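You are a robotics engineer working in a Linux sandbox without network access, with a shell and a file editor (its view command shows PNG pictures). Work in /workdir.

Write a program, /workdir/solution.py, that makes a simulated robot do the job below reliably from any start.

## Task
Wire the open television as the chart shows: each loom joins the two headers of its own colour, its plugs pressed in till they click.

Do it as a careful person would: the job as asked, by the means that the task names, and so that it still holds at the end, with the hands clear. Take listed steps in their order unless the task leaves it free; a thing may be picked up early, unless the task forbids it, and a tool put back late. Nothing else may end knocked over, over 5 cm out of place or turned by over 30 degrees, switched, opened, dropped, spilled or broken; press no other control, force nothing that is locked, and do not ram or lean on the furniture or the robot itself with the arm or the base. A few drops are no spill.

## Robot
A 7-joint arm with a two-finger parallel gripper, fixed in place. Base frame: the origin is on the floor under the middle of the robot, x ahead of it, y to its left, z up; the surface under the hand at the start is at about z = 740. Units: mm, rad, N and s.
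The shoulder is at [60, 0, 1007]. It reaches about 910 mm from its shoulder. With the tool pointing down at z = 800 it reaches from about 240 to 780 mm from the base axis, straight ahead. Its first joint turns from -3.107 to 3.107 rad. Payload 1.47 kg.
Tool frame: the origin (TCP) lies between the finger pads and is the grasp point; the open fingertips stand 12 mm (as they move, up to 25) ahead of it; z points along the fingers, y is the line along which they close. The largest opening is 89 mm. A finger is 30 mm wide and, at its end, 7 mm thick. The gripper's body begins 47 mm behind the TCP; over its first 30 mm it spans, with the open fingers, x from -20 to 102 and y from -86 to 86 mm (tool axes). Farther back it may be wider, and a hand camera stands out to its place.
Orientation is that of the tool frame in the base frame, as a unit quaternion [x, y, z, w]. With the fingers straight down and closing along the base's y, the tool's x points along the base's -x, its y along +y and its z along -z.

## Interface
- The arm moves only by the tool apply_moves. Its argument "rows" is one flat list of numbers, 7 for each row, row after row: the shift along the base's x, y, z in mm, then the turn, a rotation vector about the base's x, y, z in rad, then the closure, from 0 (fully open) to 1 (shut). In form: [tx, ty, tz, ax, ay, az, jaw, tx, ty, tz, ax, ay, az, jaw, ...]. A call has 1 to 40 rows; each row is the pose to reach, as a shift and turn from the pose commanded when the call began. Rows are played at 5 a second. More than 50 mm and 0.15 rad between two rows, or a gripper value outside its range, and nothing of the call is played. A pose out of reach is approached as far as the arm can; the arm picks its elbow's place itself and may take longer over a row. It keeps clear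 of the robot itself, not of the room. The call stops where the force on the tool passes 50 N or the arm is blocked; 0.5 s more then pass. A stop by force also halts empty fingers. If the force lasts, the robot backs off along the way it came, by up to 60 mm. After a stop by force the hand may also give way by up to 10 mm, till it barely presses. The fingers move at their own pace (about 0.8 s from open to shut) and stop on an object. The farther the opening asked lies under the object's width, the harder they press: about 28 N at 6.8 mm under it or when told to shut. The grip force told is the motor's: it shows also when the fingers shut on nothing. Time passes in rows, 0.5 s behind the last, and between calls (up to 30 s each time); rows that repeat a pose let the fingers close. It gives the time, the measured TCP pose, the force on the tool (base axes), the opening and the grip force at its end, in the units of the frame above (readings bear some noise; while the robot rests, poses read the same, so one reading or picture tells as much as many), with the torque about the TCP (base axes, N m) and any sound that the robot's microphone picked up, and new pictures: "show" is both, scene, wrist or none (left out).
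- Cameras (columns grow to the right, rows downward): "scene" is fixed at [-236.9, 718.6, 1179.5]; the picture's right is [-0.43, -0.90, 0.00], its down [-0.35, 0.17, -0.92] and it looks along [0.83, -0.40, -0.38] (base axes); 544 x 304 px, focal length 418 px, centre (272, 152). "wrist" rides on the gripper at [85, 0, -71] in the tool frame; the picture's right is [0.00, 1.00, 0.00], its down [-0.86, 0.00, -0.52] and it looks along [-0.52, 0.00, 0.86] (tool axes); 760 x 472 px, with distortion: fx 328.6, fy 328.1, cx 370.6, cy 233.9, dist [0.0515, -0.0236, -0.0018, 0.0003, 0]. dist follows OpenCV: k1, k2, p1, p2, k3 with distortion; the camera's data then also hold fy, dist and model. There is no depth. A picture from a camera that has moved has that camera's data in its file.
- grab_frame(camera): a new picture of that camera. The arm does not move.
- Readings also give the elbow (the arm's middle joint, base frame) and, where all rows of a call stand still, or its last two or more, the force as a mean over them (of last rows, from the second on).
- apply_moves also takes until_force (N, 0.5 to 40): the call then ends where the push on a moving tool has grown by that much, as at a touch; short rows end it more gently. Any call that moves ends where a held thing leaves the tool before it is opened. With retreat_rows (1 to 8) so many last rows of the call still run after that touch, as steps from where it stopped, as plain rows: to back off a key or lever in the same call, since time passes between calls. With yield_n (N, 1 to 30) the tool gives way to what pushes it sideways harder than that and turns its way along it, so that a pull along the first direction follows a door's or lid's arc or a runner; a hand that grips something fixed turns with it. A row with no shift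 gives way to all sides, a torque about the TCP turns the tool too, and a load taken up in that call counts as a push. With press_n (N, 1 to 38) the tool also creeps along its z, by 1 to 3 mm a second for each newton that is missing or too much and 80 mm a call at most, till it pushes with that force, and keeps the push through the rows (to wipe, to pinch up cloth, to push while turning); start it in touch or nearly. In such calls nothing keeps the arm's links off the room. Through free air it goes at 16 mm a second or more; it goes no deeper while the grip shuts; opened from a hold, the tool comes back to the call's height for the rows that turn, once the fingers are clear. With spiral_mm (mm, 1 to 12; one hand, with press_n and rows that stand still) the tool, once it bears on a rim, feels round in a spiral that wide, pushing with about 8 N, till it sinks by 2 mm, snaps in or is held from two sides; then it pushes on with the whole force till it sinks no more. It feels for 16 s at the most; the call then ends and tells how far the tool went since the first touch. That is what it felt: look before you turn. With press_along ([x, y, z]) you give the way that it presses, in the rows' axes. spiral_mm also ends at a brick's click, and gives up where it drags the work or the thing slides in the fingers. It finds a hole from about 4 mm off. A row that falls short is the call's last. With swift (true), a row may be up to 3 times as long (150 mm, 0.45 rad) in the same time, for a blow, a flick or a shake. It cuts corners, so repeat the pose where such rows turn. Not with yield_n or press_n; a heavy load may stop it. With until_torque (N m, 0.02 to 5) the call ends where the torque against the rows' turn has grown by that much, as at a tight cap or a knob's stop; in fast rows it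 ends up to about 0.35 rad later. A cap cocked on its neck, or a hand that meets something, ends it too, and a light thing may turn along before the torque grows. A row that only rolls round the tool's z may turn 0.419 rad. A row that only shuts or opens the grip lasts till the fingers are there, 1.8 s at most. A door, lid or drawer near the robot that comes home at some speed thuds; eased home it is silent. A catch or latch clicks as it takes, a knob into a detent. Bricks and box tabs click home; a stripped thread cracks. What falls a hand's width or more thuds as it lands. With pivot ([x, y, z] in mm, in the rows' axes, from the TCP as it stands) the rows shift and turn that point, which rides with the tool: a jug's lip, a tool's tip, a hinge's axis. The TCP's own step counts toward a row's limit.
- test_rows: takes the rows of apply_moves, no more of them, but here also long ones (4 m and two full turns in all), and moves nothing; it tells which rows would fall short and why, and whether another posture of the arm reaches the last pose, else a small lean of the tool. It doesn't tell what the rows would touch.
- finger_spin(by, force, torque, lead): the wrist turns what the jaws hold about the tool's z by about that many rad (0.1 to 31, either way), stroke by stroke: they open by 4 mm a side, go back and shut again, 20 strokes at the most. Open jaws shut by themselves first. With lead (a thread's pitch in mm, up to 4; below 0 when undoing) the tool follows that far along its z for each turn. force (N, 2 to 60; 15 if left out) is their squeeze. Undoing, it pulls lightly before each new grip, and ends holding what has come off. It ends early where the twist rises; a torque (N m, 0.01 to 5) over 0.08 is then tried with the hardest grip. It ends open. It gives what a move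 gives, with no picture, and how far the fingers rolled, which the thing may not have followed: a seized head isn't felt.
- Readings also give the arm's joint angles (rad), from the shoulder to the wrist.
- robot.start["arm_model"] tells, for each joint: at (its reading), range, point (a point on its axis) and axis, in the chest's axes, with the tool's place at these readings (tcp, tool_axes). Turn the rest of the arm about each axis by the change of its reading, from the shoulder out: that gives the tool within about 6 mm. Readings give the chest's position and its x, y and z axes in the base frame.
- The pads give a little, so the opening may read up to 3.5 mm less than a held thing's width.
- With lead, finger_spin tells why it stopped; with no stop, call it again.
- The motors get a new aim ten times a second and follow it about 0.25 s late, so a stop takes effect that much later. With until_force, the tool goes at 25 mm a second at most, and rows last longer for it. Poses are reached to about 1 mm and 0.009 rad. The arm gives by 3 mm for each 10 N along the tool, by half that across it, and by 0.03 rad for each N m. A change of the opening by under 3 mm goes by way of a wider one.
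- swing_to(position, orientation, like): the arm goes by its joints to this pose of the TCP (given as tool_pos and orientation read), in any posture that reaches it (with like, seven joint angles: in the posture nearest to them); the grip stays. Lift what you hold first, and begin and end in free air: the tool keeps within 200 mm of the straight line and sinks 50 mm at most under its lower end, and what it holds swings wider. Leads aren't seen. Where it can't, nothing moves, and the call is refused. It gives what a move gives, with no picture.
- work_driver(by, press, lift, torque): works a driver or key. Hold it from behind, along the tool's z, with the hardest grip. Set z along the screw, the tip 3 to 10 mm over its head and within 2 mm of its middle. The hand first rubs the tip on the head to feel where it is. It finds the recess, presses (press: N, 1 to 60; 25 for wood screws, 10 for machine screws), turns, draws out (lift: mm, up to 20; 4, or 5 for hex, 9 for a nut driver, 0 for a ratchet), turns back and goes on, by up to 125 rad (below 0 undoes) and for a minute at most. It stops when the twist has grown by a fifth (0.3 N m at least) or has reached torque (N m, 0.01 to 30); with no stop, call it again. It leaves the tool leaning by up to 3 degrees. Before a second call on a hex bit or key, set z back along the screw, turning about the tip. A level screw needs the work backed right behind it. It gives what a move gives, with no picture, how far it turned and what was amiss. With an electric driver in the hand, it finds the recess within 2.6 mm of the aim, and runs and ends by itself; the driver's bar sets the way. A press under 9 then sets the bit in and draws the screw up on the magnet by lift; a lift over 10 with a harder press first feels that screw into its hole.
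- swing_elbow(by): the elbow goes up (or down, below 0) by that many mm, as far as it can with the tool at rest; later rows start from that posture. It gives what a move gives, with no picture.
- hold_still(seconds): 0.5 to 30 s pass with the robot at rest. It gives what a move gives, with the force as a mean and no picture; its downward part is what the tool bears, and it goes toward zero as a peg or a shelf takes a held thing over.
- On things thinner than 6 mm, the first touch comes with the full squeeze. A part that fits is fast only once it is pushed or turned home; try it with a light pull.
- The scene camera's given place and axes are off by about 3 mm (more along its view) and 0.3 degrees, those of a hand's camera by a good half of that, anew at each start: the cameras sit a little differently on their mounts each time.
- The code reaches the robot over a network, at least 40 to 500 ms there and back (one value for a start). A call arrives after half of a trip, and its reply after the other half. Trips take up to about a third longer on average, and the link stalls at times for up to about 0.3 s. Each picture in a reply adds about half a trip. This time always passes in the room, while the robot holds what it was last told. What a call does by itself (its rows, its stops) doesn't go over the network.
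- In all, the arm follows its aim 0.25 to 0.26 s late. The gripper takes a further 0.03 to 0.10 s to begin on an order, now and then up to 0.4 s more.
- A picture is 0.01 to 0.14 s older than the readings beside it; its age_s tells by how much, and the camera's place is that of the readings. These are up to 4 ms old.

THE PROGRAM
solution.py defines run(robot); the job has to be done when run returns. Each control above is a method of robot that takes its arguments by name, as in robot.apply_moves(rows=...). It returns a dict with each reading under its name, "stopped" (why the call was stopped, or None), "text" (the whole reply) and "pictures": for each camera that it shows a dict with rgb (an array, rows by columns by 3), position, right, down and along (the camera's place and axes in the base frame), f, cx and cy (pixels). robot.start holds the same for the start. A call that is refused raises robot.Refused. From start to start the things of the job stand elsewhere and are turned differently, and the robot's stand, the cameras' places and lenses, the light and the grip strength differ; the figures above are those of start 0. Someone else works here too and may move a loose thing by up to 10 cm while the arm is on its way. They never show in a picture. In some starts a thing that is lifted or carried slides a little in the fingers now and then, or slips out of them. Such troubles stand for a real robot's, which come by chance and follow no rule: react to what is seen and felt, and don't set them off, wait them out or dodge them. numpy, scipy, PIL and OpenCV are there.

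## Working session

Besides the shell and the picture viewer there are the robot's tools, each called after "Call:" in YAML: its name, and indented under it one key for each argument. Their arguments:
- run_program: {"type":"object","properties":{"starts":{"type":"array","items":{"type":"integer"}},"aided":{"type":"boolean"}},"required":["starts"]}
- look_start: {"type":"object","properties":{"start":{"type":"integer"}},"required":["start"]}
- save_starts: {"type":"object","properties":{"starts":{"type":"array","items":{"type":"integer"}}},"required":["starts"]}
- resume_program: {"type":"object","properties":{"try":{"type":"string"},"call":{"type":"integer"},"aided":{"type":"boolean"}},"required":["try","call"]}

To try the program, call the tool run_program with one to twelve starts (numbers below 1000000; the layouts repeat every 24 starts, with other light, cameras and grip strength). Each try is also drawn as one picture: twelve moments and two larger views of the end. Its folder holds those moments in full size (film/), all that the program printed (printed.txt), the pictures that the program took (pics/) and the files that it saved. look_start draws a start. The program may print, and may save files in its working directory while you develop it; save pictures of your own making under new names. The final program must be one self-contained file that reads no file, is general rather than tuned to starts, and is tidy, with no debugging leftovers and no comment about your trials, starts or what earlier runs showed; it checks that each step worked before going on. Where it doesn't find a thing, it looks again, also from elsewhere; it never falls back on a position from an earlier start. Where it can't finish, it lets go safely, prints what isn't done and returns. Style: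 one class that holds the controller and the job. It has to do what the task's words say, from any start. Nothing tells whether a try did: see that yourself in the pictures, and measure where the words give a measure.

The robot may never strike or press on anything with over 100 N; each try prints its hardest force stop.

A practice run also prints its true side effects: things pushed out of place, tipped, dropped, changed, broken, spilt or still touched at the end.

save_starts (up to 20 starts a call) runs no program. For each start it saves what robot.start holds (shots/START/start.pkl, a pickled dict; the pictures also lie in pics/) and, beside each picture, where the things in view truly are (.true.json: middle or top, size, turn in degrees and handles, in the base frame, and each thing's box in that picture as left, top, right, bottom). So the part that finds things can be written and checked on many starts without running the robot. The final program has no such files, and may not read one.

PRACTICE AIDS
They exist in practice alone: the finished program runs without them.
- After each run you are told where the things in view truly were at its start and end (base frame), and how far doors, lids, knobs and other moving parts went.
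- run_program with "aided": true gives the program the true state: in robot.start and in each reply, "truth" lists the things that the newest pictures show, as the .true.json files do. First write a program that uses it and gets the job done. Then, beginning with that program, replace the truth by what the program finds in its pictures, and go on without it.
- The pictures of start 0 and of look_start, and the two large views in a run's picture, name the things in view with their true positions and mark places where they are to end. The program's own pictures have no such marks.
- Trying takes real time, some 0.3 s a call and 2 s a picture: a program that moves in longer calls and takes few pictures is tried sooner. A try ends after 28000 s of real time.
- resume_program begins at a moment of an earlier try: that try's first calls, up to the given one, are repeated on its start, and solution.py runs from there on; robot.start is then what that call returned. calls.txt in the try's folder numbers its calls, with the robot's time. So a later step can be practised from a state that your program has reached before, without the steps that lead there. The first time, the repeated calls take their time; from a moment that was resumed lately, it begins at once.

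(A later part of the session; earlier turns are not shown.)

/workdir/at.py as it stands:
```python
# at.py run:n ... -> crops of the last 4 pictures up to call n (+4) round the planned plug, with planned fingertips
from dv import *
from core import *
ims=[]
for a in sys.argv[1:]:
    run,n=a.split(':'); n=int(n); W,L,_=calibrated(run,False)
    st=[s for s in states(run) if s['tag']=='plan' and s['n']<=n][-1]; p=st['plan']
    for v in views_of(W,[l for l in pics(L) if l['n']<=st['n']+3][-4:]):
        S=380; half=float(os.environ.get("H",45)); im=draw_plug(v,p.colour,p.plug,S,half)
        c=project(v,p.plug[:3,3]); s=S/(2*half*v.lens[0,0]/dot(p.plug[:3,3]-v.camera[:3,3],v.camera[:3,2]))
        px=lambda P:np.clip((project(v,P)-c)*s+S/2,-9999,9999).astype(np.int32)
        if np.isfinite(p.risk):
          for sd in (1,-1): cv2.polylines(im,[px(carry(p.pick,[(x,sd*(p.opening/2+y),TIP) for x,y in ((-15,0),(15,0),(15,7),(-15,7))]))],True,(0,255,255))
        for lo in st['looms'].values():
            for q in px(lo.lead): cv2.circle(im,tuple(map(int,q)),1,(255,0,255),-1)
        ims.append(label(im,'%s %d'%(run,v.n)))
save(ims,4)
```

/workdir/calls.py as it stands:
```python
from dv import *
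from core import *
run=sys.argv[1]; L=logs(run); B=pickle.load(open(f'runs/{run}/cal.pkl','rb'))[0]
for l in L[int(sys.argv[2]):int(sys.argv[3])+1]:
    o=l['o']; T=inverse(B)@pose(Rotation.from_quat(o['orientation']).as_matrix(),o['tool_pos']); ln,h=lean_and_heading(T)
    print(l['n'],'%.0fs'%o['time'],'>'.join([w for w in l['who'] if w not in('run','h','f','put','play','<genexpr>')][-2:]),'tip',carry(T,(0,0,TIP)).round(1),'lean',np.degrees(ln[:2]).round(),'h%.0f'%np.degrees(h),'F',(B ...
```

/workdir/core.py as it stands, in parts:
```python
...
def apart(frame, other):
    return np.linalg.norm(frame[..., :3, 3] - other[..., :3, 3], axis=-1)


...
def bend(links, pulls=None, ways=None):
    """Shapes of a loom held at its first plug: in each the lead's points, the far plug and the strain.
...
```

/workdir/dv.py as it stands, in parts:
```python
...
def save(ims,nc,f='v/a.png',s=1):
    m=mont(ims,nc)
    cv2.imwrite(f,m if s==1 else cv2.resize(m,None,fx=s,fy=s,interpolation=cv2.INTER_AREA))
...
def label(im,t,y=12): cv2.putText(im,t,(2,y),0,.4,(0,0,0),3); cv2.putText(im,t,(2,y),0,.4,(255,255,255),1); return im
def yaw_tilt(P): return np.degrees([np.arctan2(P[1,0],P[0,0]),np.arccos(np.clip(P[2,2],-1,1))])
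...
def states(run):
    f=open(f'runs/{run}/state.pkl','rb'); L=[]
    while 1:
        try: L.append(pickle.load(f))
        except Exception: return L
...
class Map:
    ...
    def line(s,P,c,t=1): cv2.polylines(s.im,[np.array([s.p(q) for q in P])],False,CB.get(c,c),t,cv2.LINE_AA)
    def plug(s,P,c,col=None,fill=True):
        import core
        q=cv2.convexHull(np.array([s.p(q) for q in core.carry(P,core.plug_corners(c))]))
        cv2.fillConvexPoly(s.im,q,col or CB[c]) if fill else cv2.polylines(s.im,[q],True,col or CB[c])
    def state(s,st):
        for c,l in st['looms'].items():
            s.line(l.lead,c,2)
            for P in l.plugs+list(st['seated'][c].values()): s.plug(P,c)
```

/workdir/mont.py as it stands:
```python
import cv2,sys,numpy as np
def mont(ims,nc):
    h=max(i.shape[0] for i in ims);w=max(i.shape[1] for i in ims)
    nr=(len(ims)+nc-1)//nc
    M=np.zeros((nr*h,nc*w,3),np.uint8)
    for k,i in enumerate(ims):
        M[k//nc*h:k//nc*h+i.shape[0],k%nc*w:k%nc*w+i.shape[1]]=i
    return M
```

View /workdir/v/a.png

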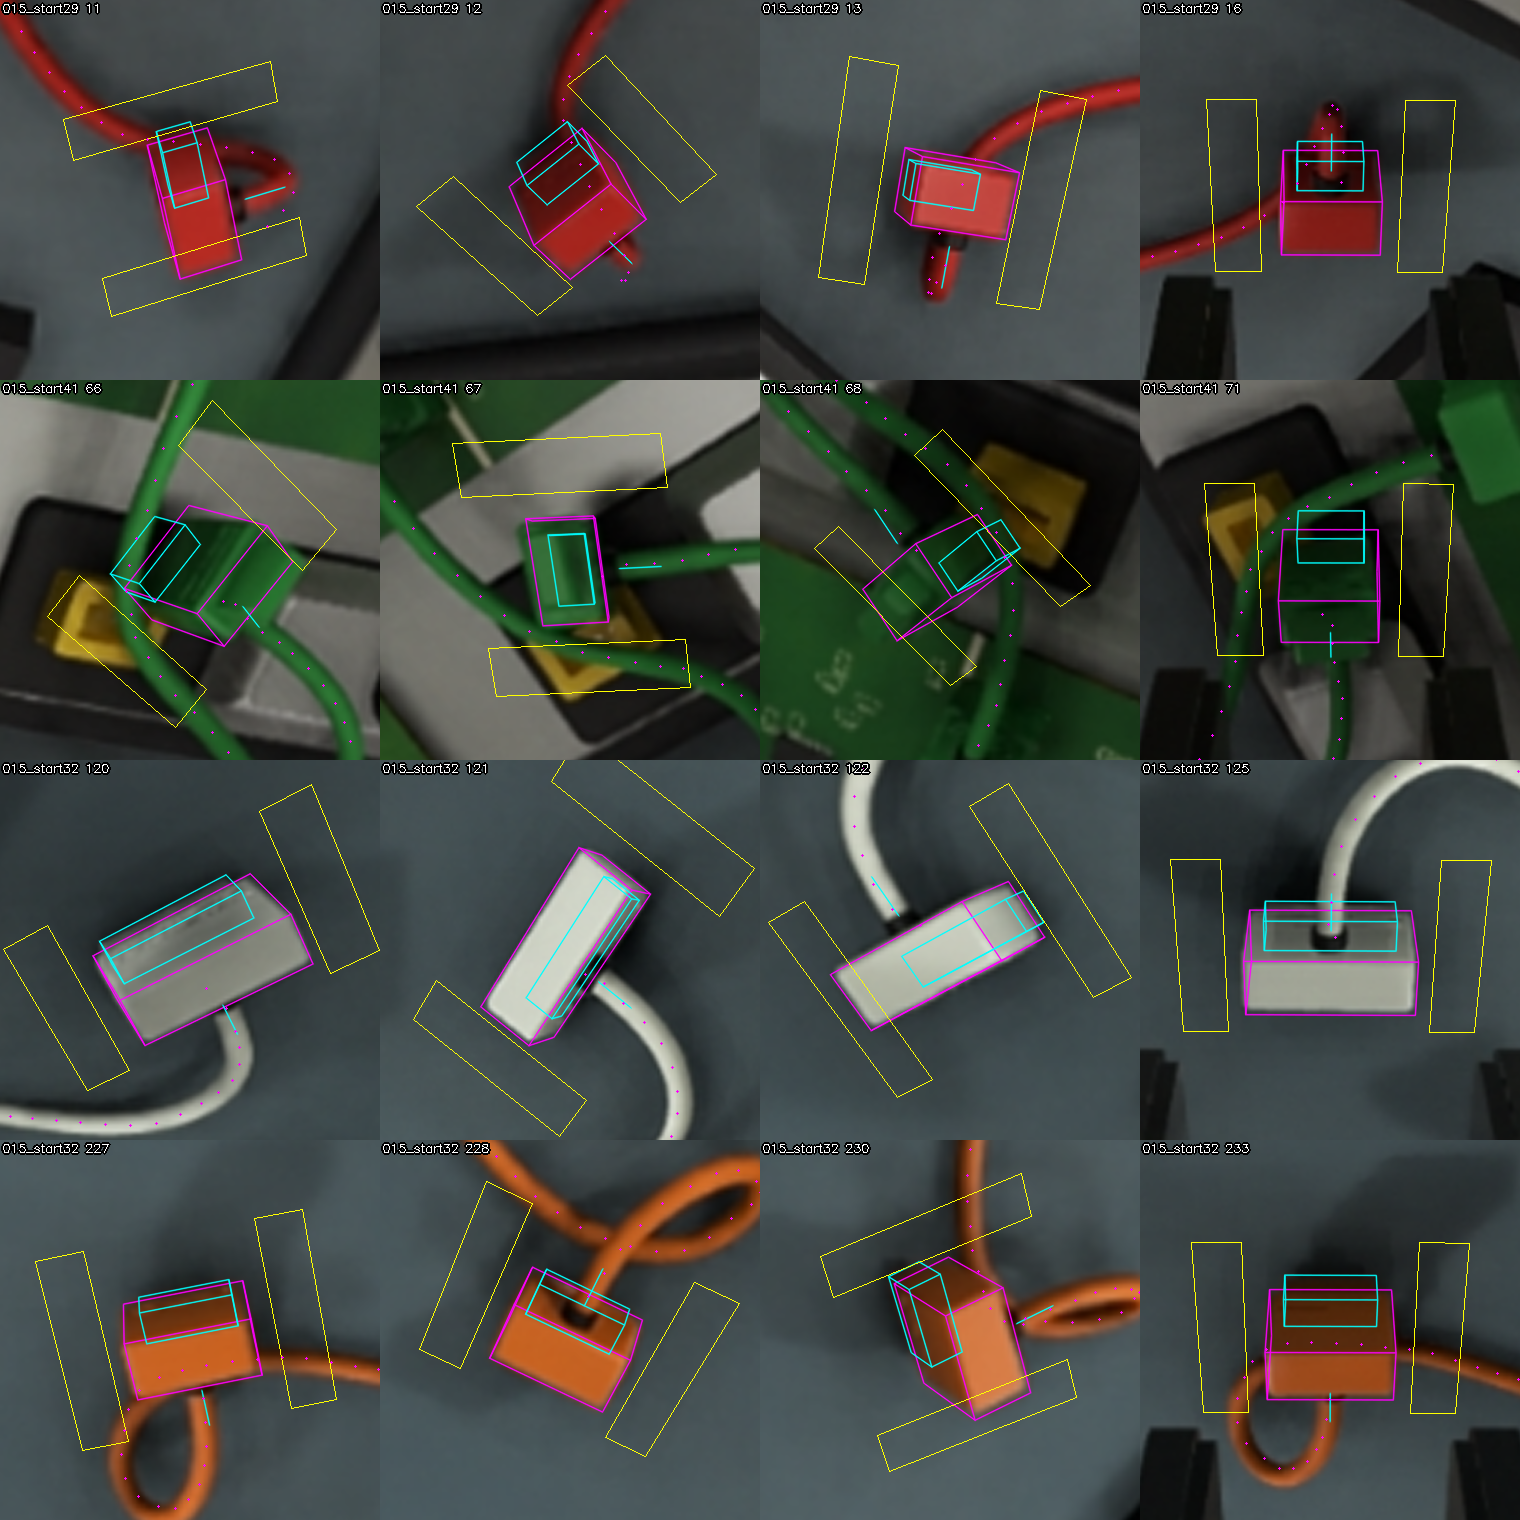

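```bash
cd /workdir && sed -i 's/for v in views_of(W,\[l for l in pics(L) if l\[.n.\]<=st\[.n.\]+3\]\[-4:\])/for v in views_of(W,[l for l in pics(L) if l["n"]<=st["n"]+3][-3:])/; s/save(ims,4)/save(ims,6)/; s/S=380/S=260/' at.py && H=60 python at.py 015_start32:152 015_start41:285 015_start29:110 015_start41:90 015_start29:120 015_start29:143 015_start29:98 015_start32:197; for a in "015_start32 155 157" "015_start41 288 290" "015_start29 113 115" "015_start41 93 96" "015_start29 124 126" "015_start29 147 149" "015_start29 102 106"; do python calls.py $a | cut -c1-120; done; sed -n '/^  98/,/^ 175/p' runs/015_start29/printed.txt | cut -c1-140
```

```text
155 423s take>move tip [143.7 -42.4  68.2] lean [ 15. -16.] h76 F [ 0.1 -0.8 -0.1] op 16.0 q7 -0.1   
156 425s take>move tip [149.5 -35.7  49. ] lean [ 15. -16.] h76 F [0.  0.7 0.5] op 16.0 q7 -0.1   
157 427s take>grip_to tip [149.5 -35.8  49. ] lean [ 15. -16.] h76 F [-0.3  1.6 -0.7] op 0.0 q7 -0.1   
288 808s take>move tip [215.  -32.5  34.8] lean [-11.   8.] h56 F [ 0.4  0.5 -0.3] op 15.7 q7 -0.1   
289 810s take>move tip [211.2 -34.7  16.6] lean [-11.   8.] h55 F [-0.1  0.6  0. ] op 15.8 q7 -0.1   
290 811s take>grip_to tip [211.3 -34.7  16.6] lean [-11.   8.] h55 F [0.1 0.4 0.7] op 0.8 q7 -0.1   
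113 347s take>move tip [ 96.  104.   47.9] lean [11.  9.] h-142 F [0.9 0.3 0.5] op 16.1 q7 -2.7   
114 349s take>move tip [ 93.3 107.6  28.4] lean [10.  9.] h-142 F [ 0.3 -0.6  1.9] op 16.1 q7 -2.7   
115 350s take>grip_to tip [ 92.8 108.   27.6] lean [10.  9.] h-142 F [ 0.5  0.3 -0.2] op 0.0 q7 -2.7   
93 292s take>move tip [  65.1 -144.1   35.3] lean [ 0. 14.] h-1 F [ 0.1 -0.6  0.1] op 15.9 q7 0.7   
94 294s take>move tip [  60.2 -141.7   16. ] lean [ 1. 15.] h-2 F [0.9 0.2 0.9] op 15.9 q7 0.7   
95 296s take>grip_to tip [  60.3 -141.7   16.2] lean [ 1. 15.] h-2 F [ 0.   0.  -0.2] op 1.2 q7 0.7   
96 300s carry_through>move tip [  60.3 -152.5   86.8] lean [-35.  21.] h-45 F [-0.2  0.6 -0.6] op 0.8 q7 1.9   
124 368s take>move tip [119.3 132.8  35.4] lean [16.  1.] h-88 F [-0.7 -0.3 -0.4] op 28.5 q7 2.9   
125 370s take>move tip [118.6 138.   15.6] lean [16.  0.] h-88 F [-1.   0.4 -0.2] op 28.5 q7 2.8   
126 371s take>grip_to tip [118.9 137.8  14.7] lean [16.  0.] h-88 F [ 0.3 -0.5  0. ] op 19.7 q7 2.8   
147 414s take>move tip [144.9  86.3  51.3] lean [-13. -17.] h-175 F [ 0.1 -0.1  0.3] op 29.3 q7 -1.4   
148 416s take>move tip [148.9  81.4  32.9] lean [-13. -17.] h-175 F [-0.3 -0.4 -0.1] op 29.3 q7 -1.4   
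149 417s take>grip_to tip [149.1  81.2  34.2] lean [-13. -17.] h-175 F [-0.1 -1.   3.8] op 19.7 q7 -1.4   
102 321s take>move tip [ 60.5 138.3  33.9] lean [ 19. -15.] h-108 F [ 0.2  0.4 -0.6] op 16.4 q7 -1.9   
103 323s take>grip_to tip [ 60.4 138.3  33.9] lean [ 20. -15.] h-108 F [ 0.6  0.4 -0.2] op 2.7 q7 -1.8   
104 327s carry_through>move tip [ 64.  142.   95.3] lean [ 18. -15.] h-120 F [ 0.7 -2.2 -1.4] op 2.7 q7 -2.0  stopped in
105 329s set_down>move tip [ 63.  144.3  52.1] lean [ 18. -15.] h-119 F [ 0.2 -0.3  0.2] op 2.7 q7 -1.8   
106 331s let_go>grip_to tip [ 63.1 144.3  52.2] lean [ 18. -15.] h-119 F [-0.2 -0.4  0.2] op 11.0 q7 -1.8   
  98  312s study orange sure 1.74 (146 128 19 y106 t44)
  98  312s SHIFT orange (146 128 19 y106 t44) risk 6.0 at 87 lean 24
 103  323s REST (131 153 63 y144 t0)
  !call 104 ['stopped in row 9: the force on the tool changed by as much a']
 104  327s TRANSFER FAILED 2.7 stopped in row 9: the force on the tool changed by as much as was asked; the commanded pose now lies on the r
 110  340s study orange sure 1.63 (113 134 18 y131 t45)
 110  340s SHIFT orange (113 134 18 y131 t45) risk 2.3 at 35 lean 14
 115  350s TAKE FAILED 0.0
 120  361s study orange sure 1.62 (119 145 18 y164 t1)
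 120  361s plan (119 145 18 y164 t1) -> (0 -92 37 y0 t0) cost 23.7 risk 7.4 pitch -15 shift -9 depth 3.0 open 11 lean 16 q7 2.8>0.1 
 126  371s TAKE FAILED 19.7
 131  382s study orange sure 1.64 (118 146 18 y164 t2)
 131  382s SHIFT orange (118 146 18 y164 t2) risk 4.7 at 91 lean 3
 136  391s REST (140 86 32 y117 t0)
 143  408s study orange sure 1.69 (143 80 31 y93 t32)
 143  408s plan (143 80 31 y93 t32) -> (0 -92 37 y0 t0) cost 9.7 risk 4.6 pitch -15 shift 6 depth 3.0 open 11 lean 20 q7 -1.6>0.1 
 149  417s TAKE FAILED 19.7
 154  427s study orange sure 1.67 (143 80 31 y91 t34)
 154  427s plan (143 80 31 y91 t34) -> (0 -92 37 y0 t0) cost 15.3 risk 9.8 pitch -15 shift 6 depth 3.0 open 11 lean 21 q7 -1.6>0.1 
 164  460s seated [-0.2  0.7  3.2]
 169  471s study orange sure 1.42 
 173  485s study yellow sure 1.80 (-232 232 11 y51 t3) (-268 48 18 y-4 t6)
 173  485s plan (-268 48 18 y-4 t6) -> (78 -94 37 y0 t0) cost 5.4 risk 0.5 pitch -7 shift -3 depth 3.0 open 7 lean 14 q7 0.6>-0.1 land (100 
 185  522s seated [-0.1  1.3  0.3]
 190  532s study yellow sure 1.75 (98 82 30 y42 t19)
 190  532s plan (98 82 30 y42 t19) -> (135 -12 37 y180 t0) cost 6.8 risk 2.2 pitch -15 shift -9 depth 5.5 open 7 lean 12 q7 2.1>-0.2 
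 201  561s seated [ 0.1 -2.   0.5]
 206  571s study yellow sure 1.77 
 209  580s study green sure 1.78 (283 -102 18 y80 t2) (294 -147 17 y106 t2)
 209  580s plan (283 -102 18 y80 t2) -> (-78 -92 37 y180 t0) cost 3.9 risk 0.5 pitch -7 shift 0 depth 3.0 open 7 lean 7 q7 0.8>0.3 land (-35
 221  614s seated [-0.6  0.9  0.7]
 227  626s study green sure 1.62 (-54 -92 30 y-152 t13)
 227  626s plan (-54 -92 30 y-152 t13) -> (70 -52 37 y180 t0) cost 10.3 risk 8.1 pitch -22 shift 9 depth 3.0 open 11 lean 10 q7 -0.4>-0.1 
  !call 232 ['stopped in row 7: the force on the tool changed by as much a']
 233  637s TAKE FAILED 15.8
 238  649s study green sure 1.63 (-54 -92 30 y-152 t10)
 238  649s SHIFT green (-54 -92 30 y-152 t10) risk 7.2 at 30 lean 27
 243  662s REST (-53 -89 31 y-153 t0)
 250  679s study green sure 1.67 (-54 -91 29 y-142 t8)
 250  679s plan (-54 -91 29 y-142 t8) -> (70 -52 37 y180 t0) cost 12.6 risk 10.4 pitch -7 shift 9 depth 1.0 open 11 lean 17 q7 -0.8>-0.1 
 260  705s seated [-0.2  2.1  1. ]
 265  718s study green sure 1.70 
 269  732s study blue sure 1.79 (-377 29 18 y-25 t1) (-273 -2 18 y143 t1)
 269  732s plan (-377 29 18 y-25 t1) -> (-12 92 37 y0 t0) cost 2.7 risk 0.2 pitch 7 shift -0 depth 3.0 open 7 lean 7 q7 1.4>0.1 land (93 85 
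 281  764s seated [-0.3  0.8  3. ]
 286  775s study blue sure 1.78 (90 96 33 y161 t12)
 286  775s plan (90 96 33 y161 t12) -> (52 38 37 y180 t0) cost 4.9 risk 2.1 pitch 7 shift -3 depth 3.0 open 7 lean 14 q7 -0.1>-0.1 
 296  798s seated [0.3 0.7 1.2]
 301  808s study blue sure 1.75 
 304  817s study white sure 1.57 (-226 56 17 y-52 t2) (-256 8 17 y-142 t1)
 304  817s plan (-256 8 17 y-142 t1) -> (-52 -22 37 y180 t0) cost 3.5 risk 0.0 pitch -0 shift 0 depth 3.0 open 7 lean 1 q7 -0.0>0.3 land (-8
 316  847s seated [0.  0.1 0.3]
 327  878s study white UNSURE 1.45 
 327  878s SHIFT white (-2 -14 40 y-79 t0) risk 3.6 at 22 lean 23
  !call 331 ['stopped in row 6: the force on the tool changed by as much a']
 331  889s TAKE FAILED 11.1
 341  918s study white UNSURE 1.45 
 341  918s SHIFT white (-2 -16 44 y-72 t0) risk 4.8 at 46 lean 16
 346  930s REST (-6 -11 38 y-73 t0)
 359  965s study white UNSURE 1.44 
 359  965s SHIFT white (-4 -21 34 y-54 t0) risk 2.4 at 38 lean 2
 364  977s REST (-10 -20 31 y-47 t0)
 376 1010s study white UNSURE 1.43 
 376 1010s SHIFT white (0 -11 31 y-90 t0) risk 1.8 at 35 lean 5
 381 1023s REST (-10 -7 31 y-85 t0)
 394 1058s study white UNSURE 1.36 
 394 1058s SHIFT white (-11 -7 41 y-94 t0) risk 2.0 at 41 lean 3
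 399 1070s REST (-17 -2 31 y-90 t0)
 411 1104s study white UNSURE 1.36 
 411 1104s SHIFT white (-14 -6 52 y-82 t0) risk 2.8 at 58 lean 14
 416 1116s REST (-15 0 44 y-87 t0)
 428 1149s study white UNSURE 1.36 
 428 1149s SHIFT white (-12 5 38 y-102 t0) risk 2.8 at 27 lean 1
 433 1164s REST (-13 5 31 y-102 t0)
  !call 435 ['stopped in row 10: the force on the tool changed by as much ']
 440 1185s seats [0.36 0.44 0.53 0.41 0.43 0.25 0.31 0.51 0.37 0.38 0.51]
 440 1185s search white UNSURE 1.36 (-13 5 31 y-102 t0)
 448 1211s study white UNSURE 1.42 
 448 1211s SHIFT white (-13 -3 48 y-78 t0) risk 2.7 at 48 lean 3
 453 1225s REST (-15 3 36 y-83 t0)
 465 1260s study white UNSURE 1.40 
 465 1260s SHIFT white (-8 -3 61 y-73 t0) risk 2.9 at 33 lean 4
 470 1273s REST (-15 0 50 y-84 t0)
  !call 472 ['stopped in row 6: the force on the tool changed by as much a']
 483 1307s study white UNSURE 1.35 
 483 1307s SHIFT white (-17 2 44 y-96 t0) risk 2.6 at 29 lean 5
 488 1319s REST (-19 3 34 y-96 t0)
  !call 490 ['stopped in row 9: the force on the tool changed by as much a']
 500 1352s study white UNSURE 1.38 
 500 1352s SHIFT white (-13 3 41 y-94 t0) risk 2.5 at 29 lean 2
 505 1364s REST (-14 3 37 y-94 t0)
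 517 1398s study white UNSURE 1.35 
 517 1398s SHIFT white (-11 4 40 y-100 t0) risk 2.5 at 28 lean 2
 522 1410s REST (-10 11 38 y-104 t0)
 535 1446s study white UNSURE 1.41 
 535 1446s SHIFT white (-7 -6 52 y-56 t0) risk 2.6 at 24 lean 0
 540 1461s REST (-18 -5 36 y-55 t0)
  !call 542 ['stopped in row 8: the force on the tool changed by as much a']
 552 1493s study white UNSURE 1.35 
 552 1493s SHIFT white (-21 -4 43 y-69 t0) risk 2.6 at 29 lean 3
 557 1506s REST (-16 2 31 y-80 t0)
  !call 559 ['stopped in row 10: the force on the tool changed by as much ']
 569 1540s study white UNSURE 1.38 
 569 1540s SHIFT white (-14 0 49 y-88 t0) risk 2.7 at 30 lean 9
 574 1555s REST (-17 0 39 y-88 t0)
  !call 576 ['stopped in row 8: the force on the tool changed by as much a']
 581 1573s seats [0.18 0.5  0.48 0.48 0.4  0.32 0.24 0.51 0.41 0.33 0.43]
 581 1573s search white UNSURE 1.38 (-17 0 39 y-88 t0)
 590 1599s study white UNSURE 1.39 
 590 1599s SHIFT white (-10 -3 60 y-80 t0) risk 2.8 at 33 lean 1
 595 1612s REST (-14 2 46 y-92 t0)
  !call 597 ['stopped in row 6: the force on the tool changed by as much a']
 608 1646s study white UNSURE 1.39 
 608 1646s SHIFT white (-8 -4 63 y-75 t0) risk 2.8 at 33 lean 3
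 613 1660s REST (-16 -1 50 y-87 t0)
  !call 615 ['stopped in row 6: the force on the tool changed by as much a']
 625 1692s study white UNSURE 1.34 
 625 1692s SHIFT white (-19 -4 46 y-82 t0) risk 2.7 at 30 lean 3
 630 1704s REST (-15 2 35 y-93 t0)
  !call 632 ['stopped in row 9: the force on the tool changed by as much a']
 643 1738s study white UNSURE 1.41 
 643 1738s SHIFT white (-11 3 43 y-103 t0) risk 2.5 at 29 lean 3
 648 1752s REST (-6 0 40 y-109 t0)
  !call 650 ['stopped in row 8: the force on the tool changed by as much a']
 661 1786s study white UNSURE 1.45 
 661 1786s SHIFT white (-4 -6 56 y-80 t0) risk 2.5 at 31 lean 2
 667 1802s REST (-13 0 43 y-86 t0)
  !call 669 ['stopped in row 8: the force on the tool changed by as much a']
 680 1838s study white UNSURE 1.40 
 680 1838s SHIFT white (-4 1 61 y-97 t0) risk 2.8 at 33 lean 1
 685 1850s REST (-18 3 48 y-97 t0)
  !call 687 ['stopped in row 6: the force on the tool changed by as much a']
 697 1882s study white UNSURE 1.35 
 697 1882s SHIFT white (-17 3 31 y-93 t0) risk 2.9 at 33 lean 2
 702 1894s REST (-17 3 31 y-93 t0)
 714 1928s study white UNSURE 1.35 
 714 1928s SHIFT white (-17 -3 42 y-82 t0) risk 2.5 at 29 lean 1
 719 1940s REST (-22 1 31 y-80 t0)
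  !call 721 ['stopped in row 10: the force on the tool changed by as much ']
 726 1957s seats [0.22 0.5  0.49 0.46 0.41 0.3  0.3  0.52 0.38 0.41 0.44]
 726 1957s search white UNSURE 1.35 (-22 1 31 y-80 t0)
Not done: 1 of the white loom's plugs not seated.
SEATED 11 at 1956.9
real 2194 s, in calls 1869 s, cpu 320
```

View /workdir/v/a.png

```text
The path /workdir/v/a.png does not exist. Please provide a valid path.
```

```bash
cd /workdir && sed -i "/^if os.path.exists('v\/a.png')/d" dv.py && rm -f v/a.png; H=60 python at.py 015_start32:152 015_start41:285 015_start29:110 015_start41:90 015_start29:120 015_start29:143 015_start29:98 015_start32:197
```

```text
(no output)
```

View /workdir/v/a.png

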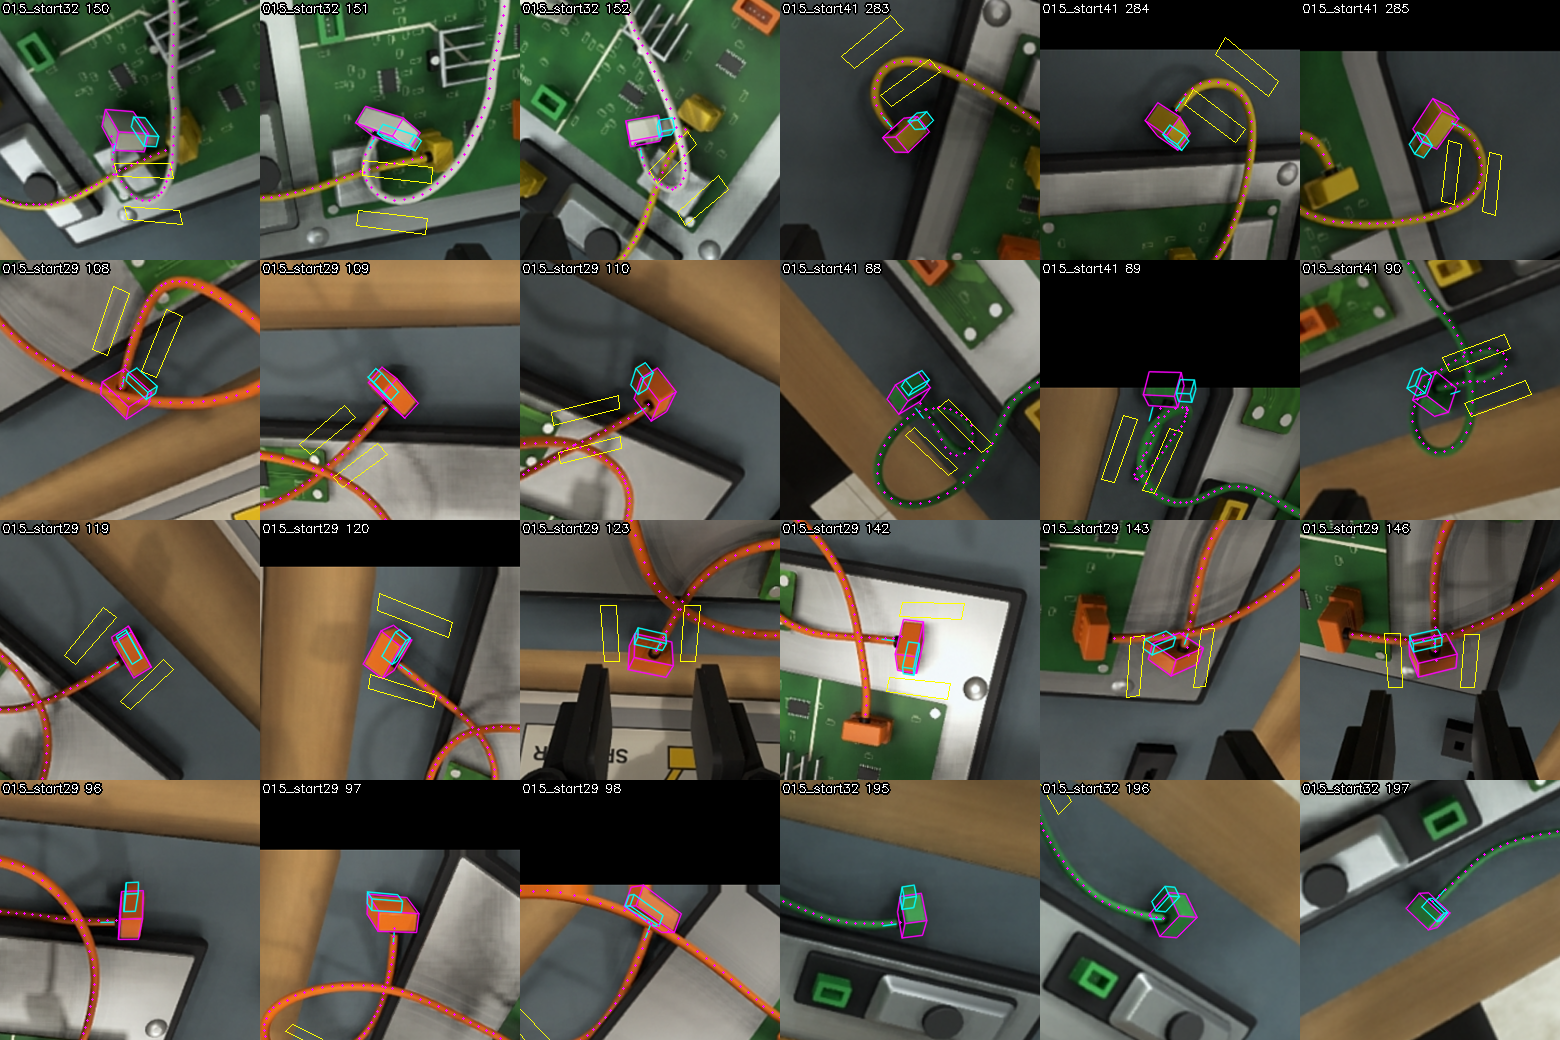

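```bash
cd /workdir && cat > land.py <<'E'
from dv import *
from core import *
ims=[];E=[];R=[]
for run in sys.argv[1:]:
    S=states(run)
    for i,st in enumerate(S):
        if st['tag']=='plan' and st['plan'].header is not None and hasattr(st['plan'].laying,'plug'):
            p=st['plan']; c=p.colour
            nx=[s for s in S[i+1:] if s['tag']=='study' and s['colour']==c]
            if not nx or len(nx[0]['seated'][c])!=1 or c not in nx[0]['looms']: continue
            m=Map(); m.state(nx[0]); m.line(p.laying.lead,(255,0,255)); m.plug(p.laying.plug,c,(255,0,255),False)
            nat=p.goal@bend(p.links,pulls=np.zeros((1,3)))[1][0]; cv2.circle(m.im,m.p(nat[:3,3]),3,(255,255,0))
            B=nx[0]['looms'][c].ends[1]
            ims.append(label(m.im,'%s %d tA %.0f pull %.2f err %.0f roll %.0f pit %.0f'%(run[9:],st['n'],yaw_tilt(p.plug)[1],np.linalg.norm(p.laying.pull),apart(B,p.laying.plug),np.degrees(np.arctan2(B[2,0],B[2,2])),np.degrees(np.arcsin(B[2,1])))))
            E.append((apart(B,p.laying.plug),yaw_tilt(B)[1]))
print(np.percentile(E,[25,50,75,90],axis=0).T)
o=np.argsort([-a-b for a,b in E]) if len(E)>24 else range(len(E))
save([ims[i] for i in o][:24],4)
E
python land.py 015_start{24,29,32,41}
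```

```text
[[12.47 17.02 32.53 42.7 ]
 [ 6.   13.07 24.32 43.05]]
```

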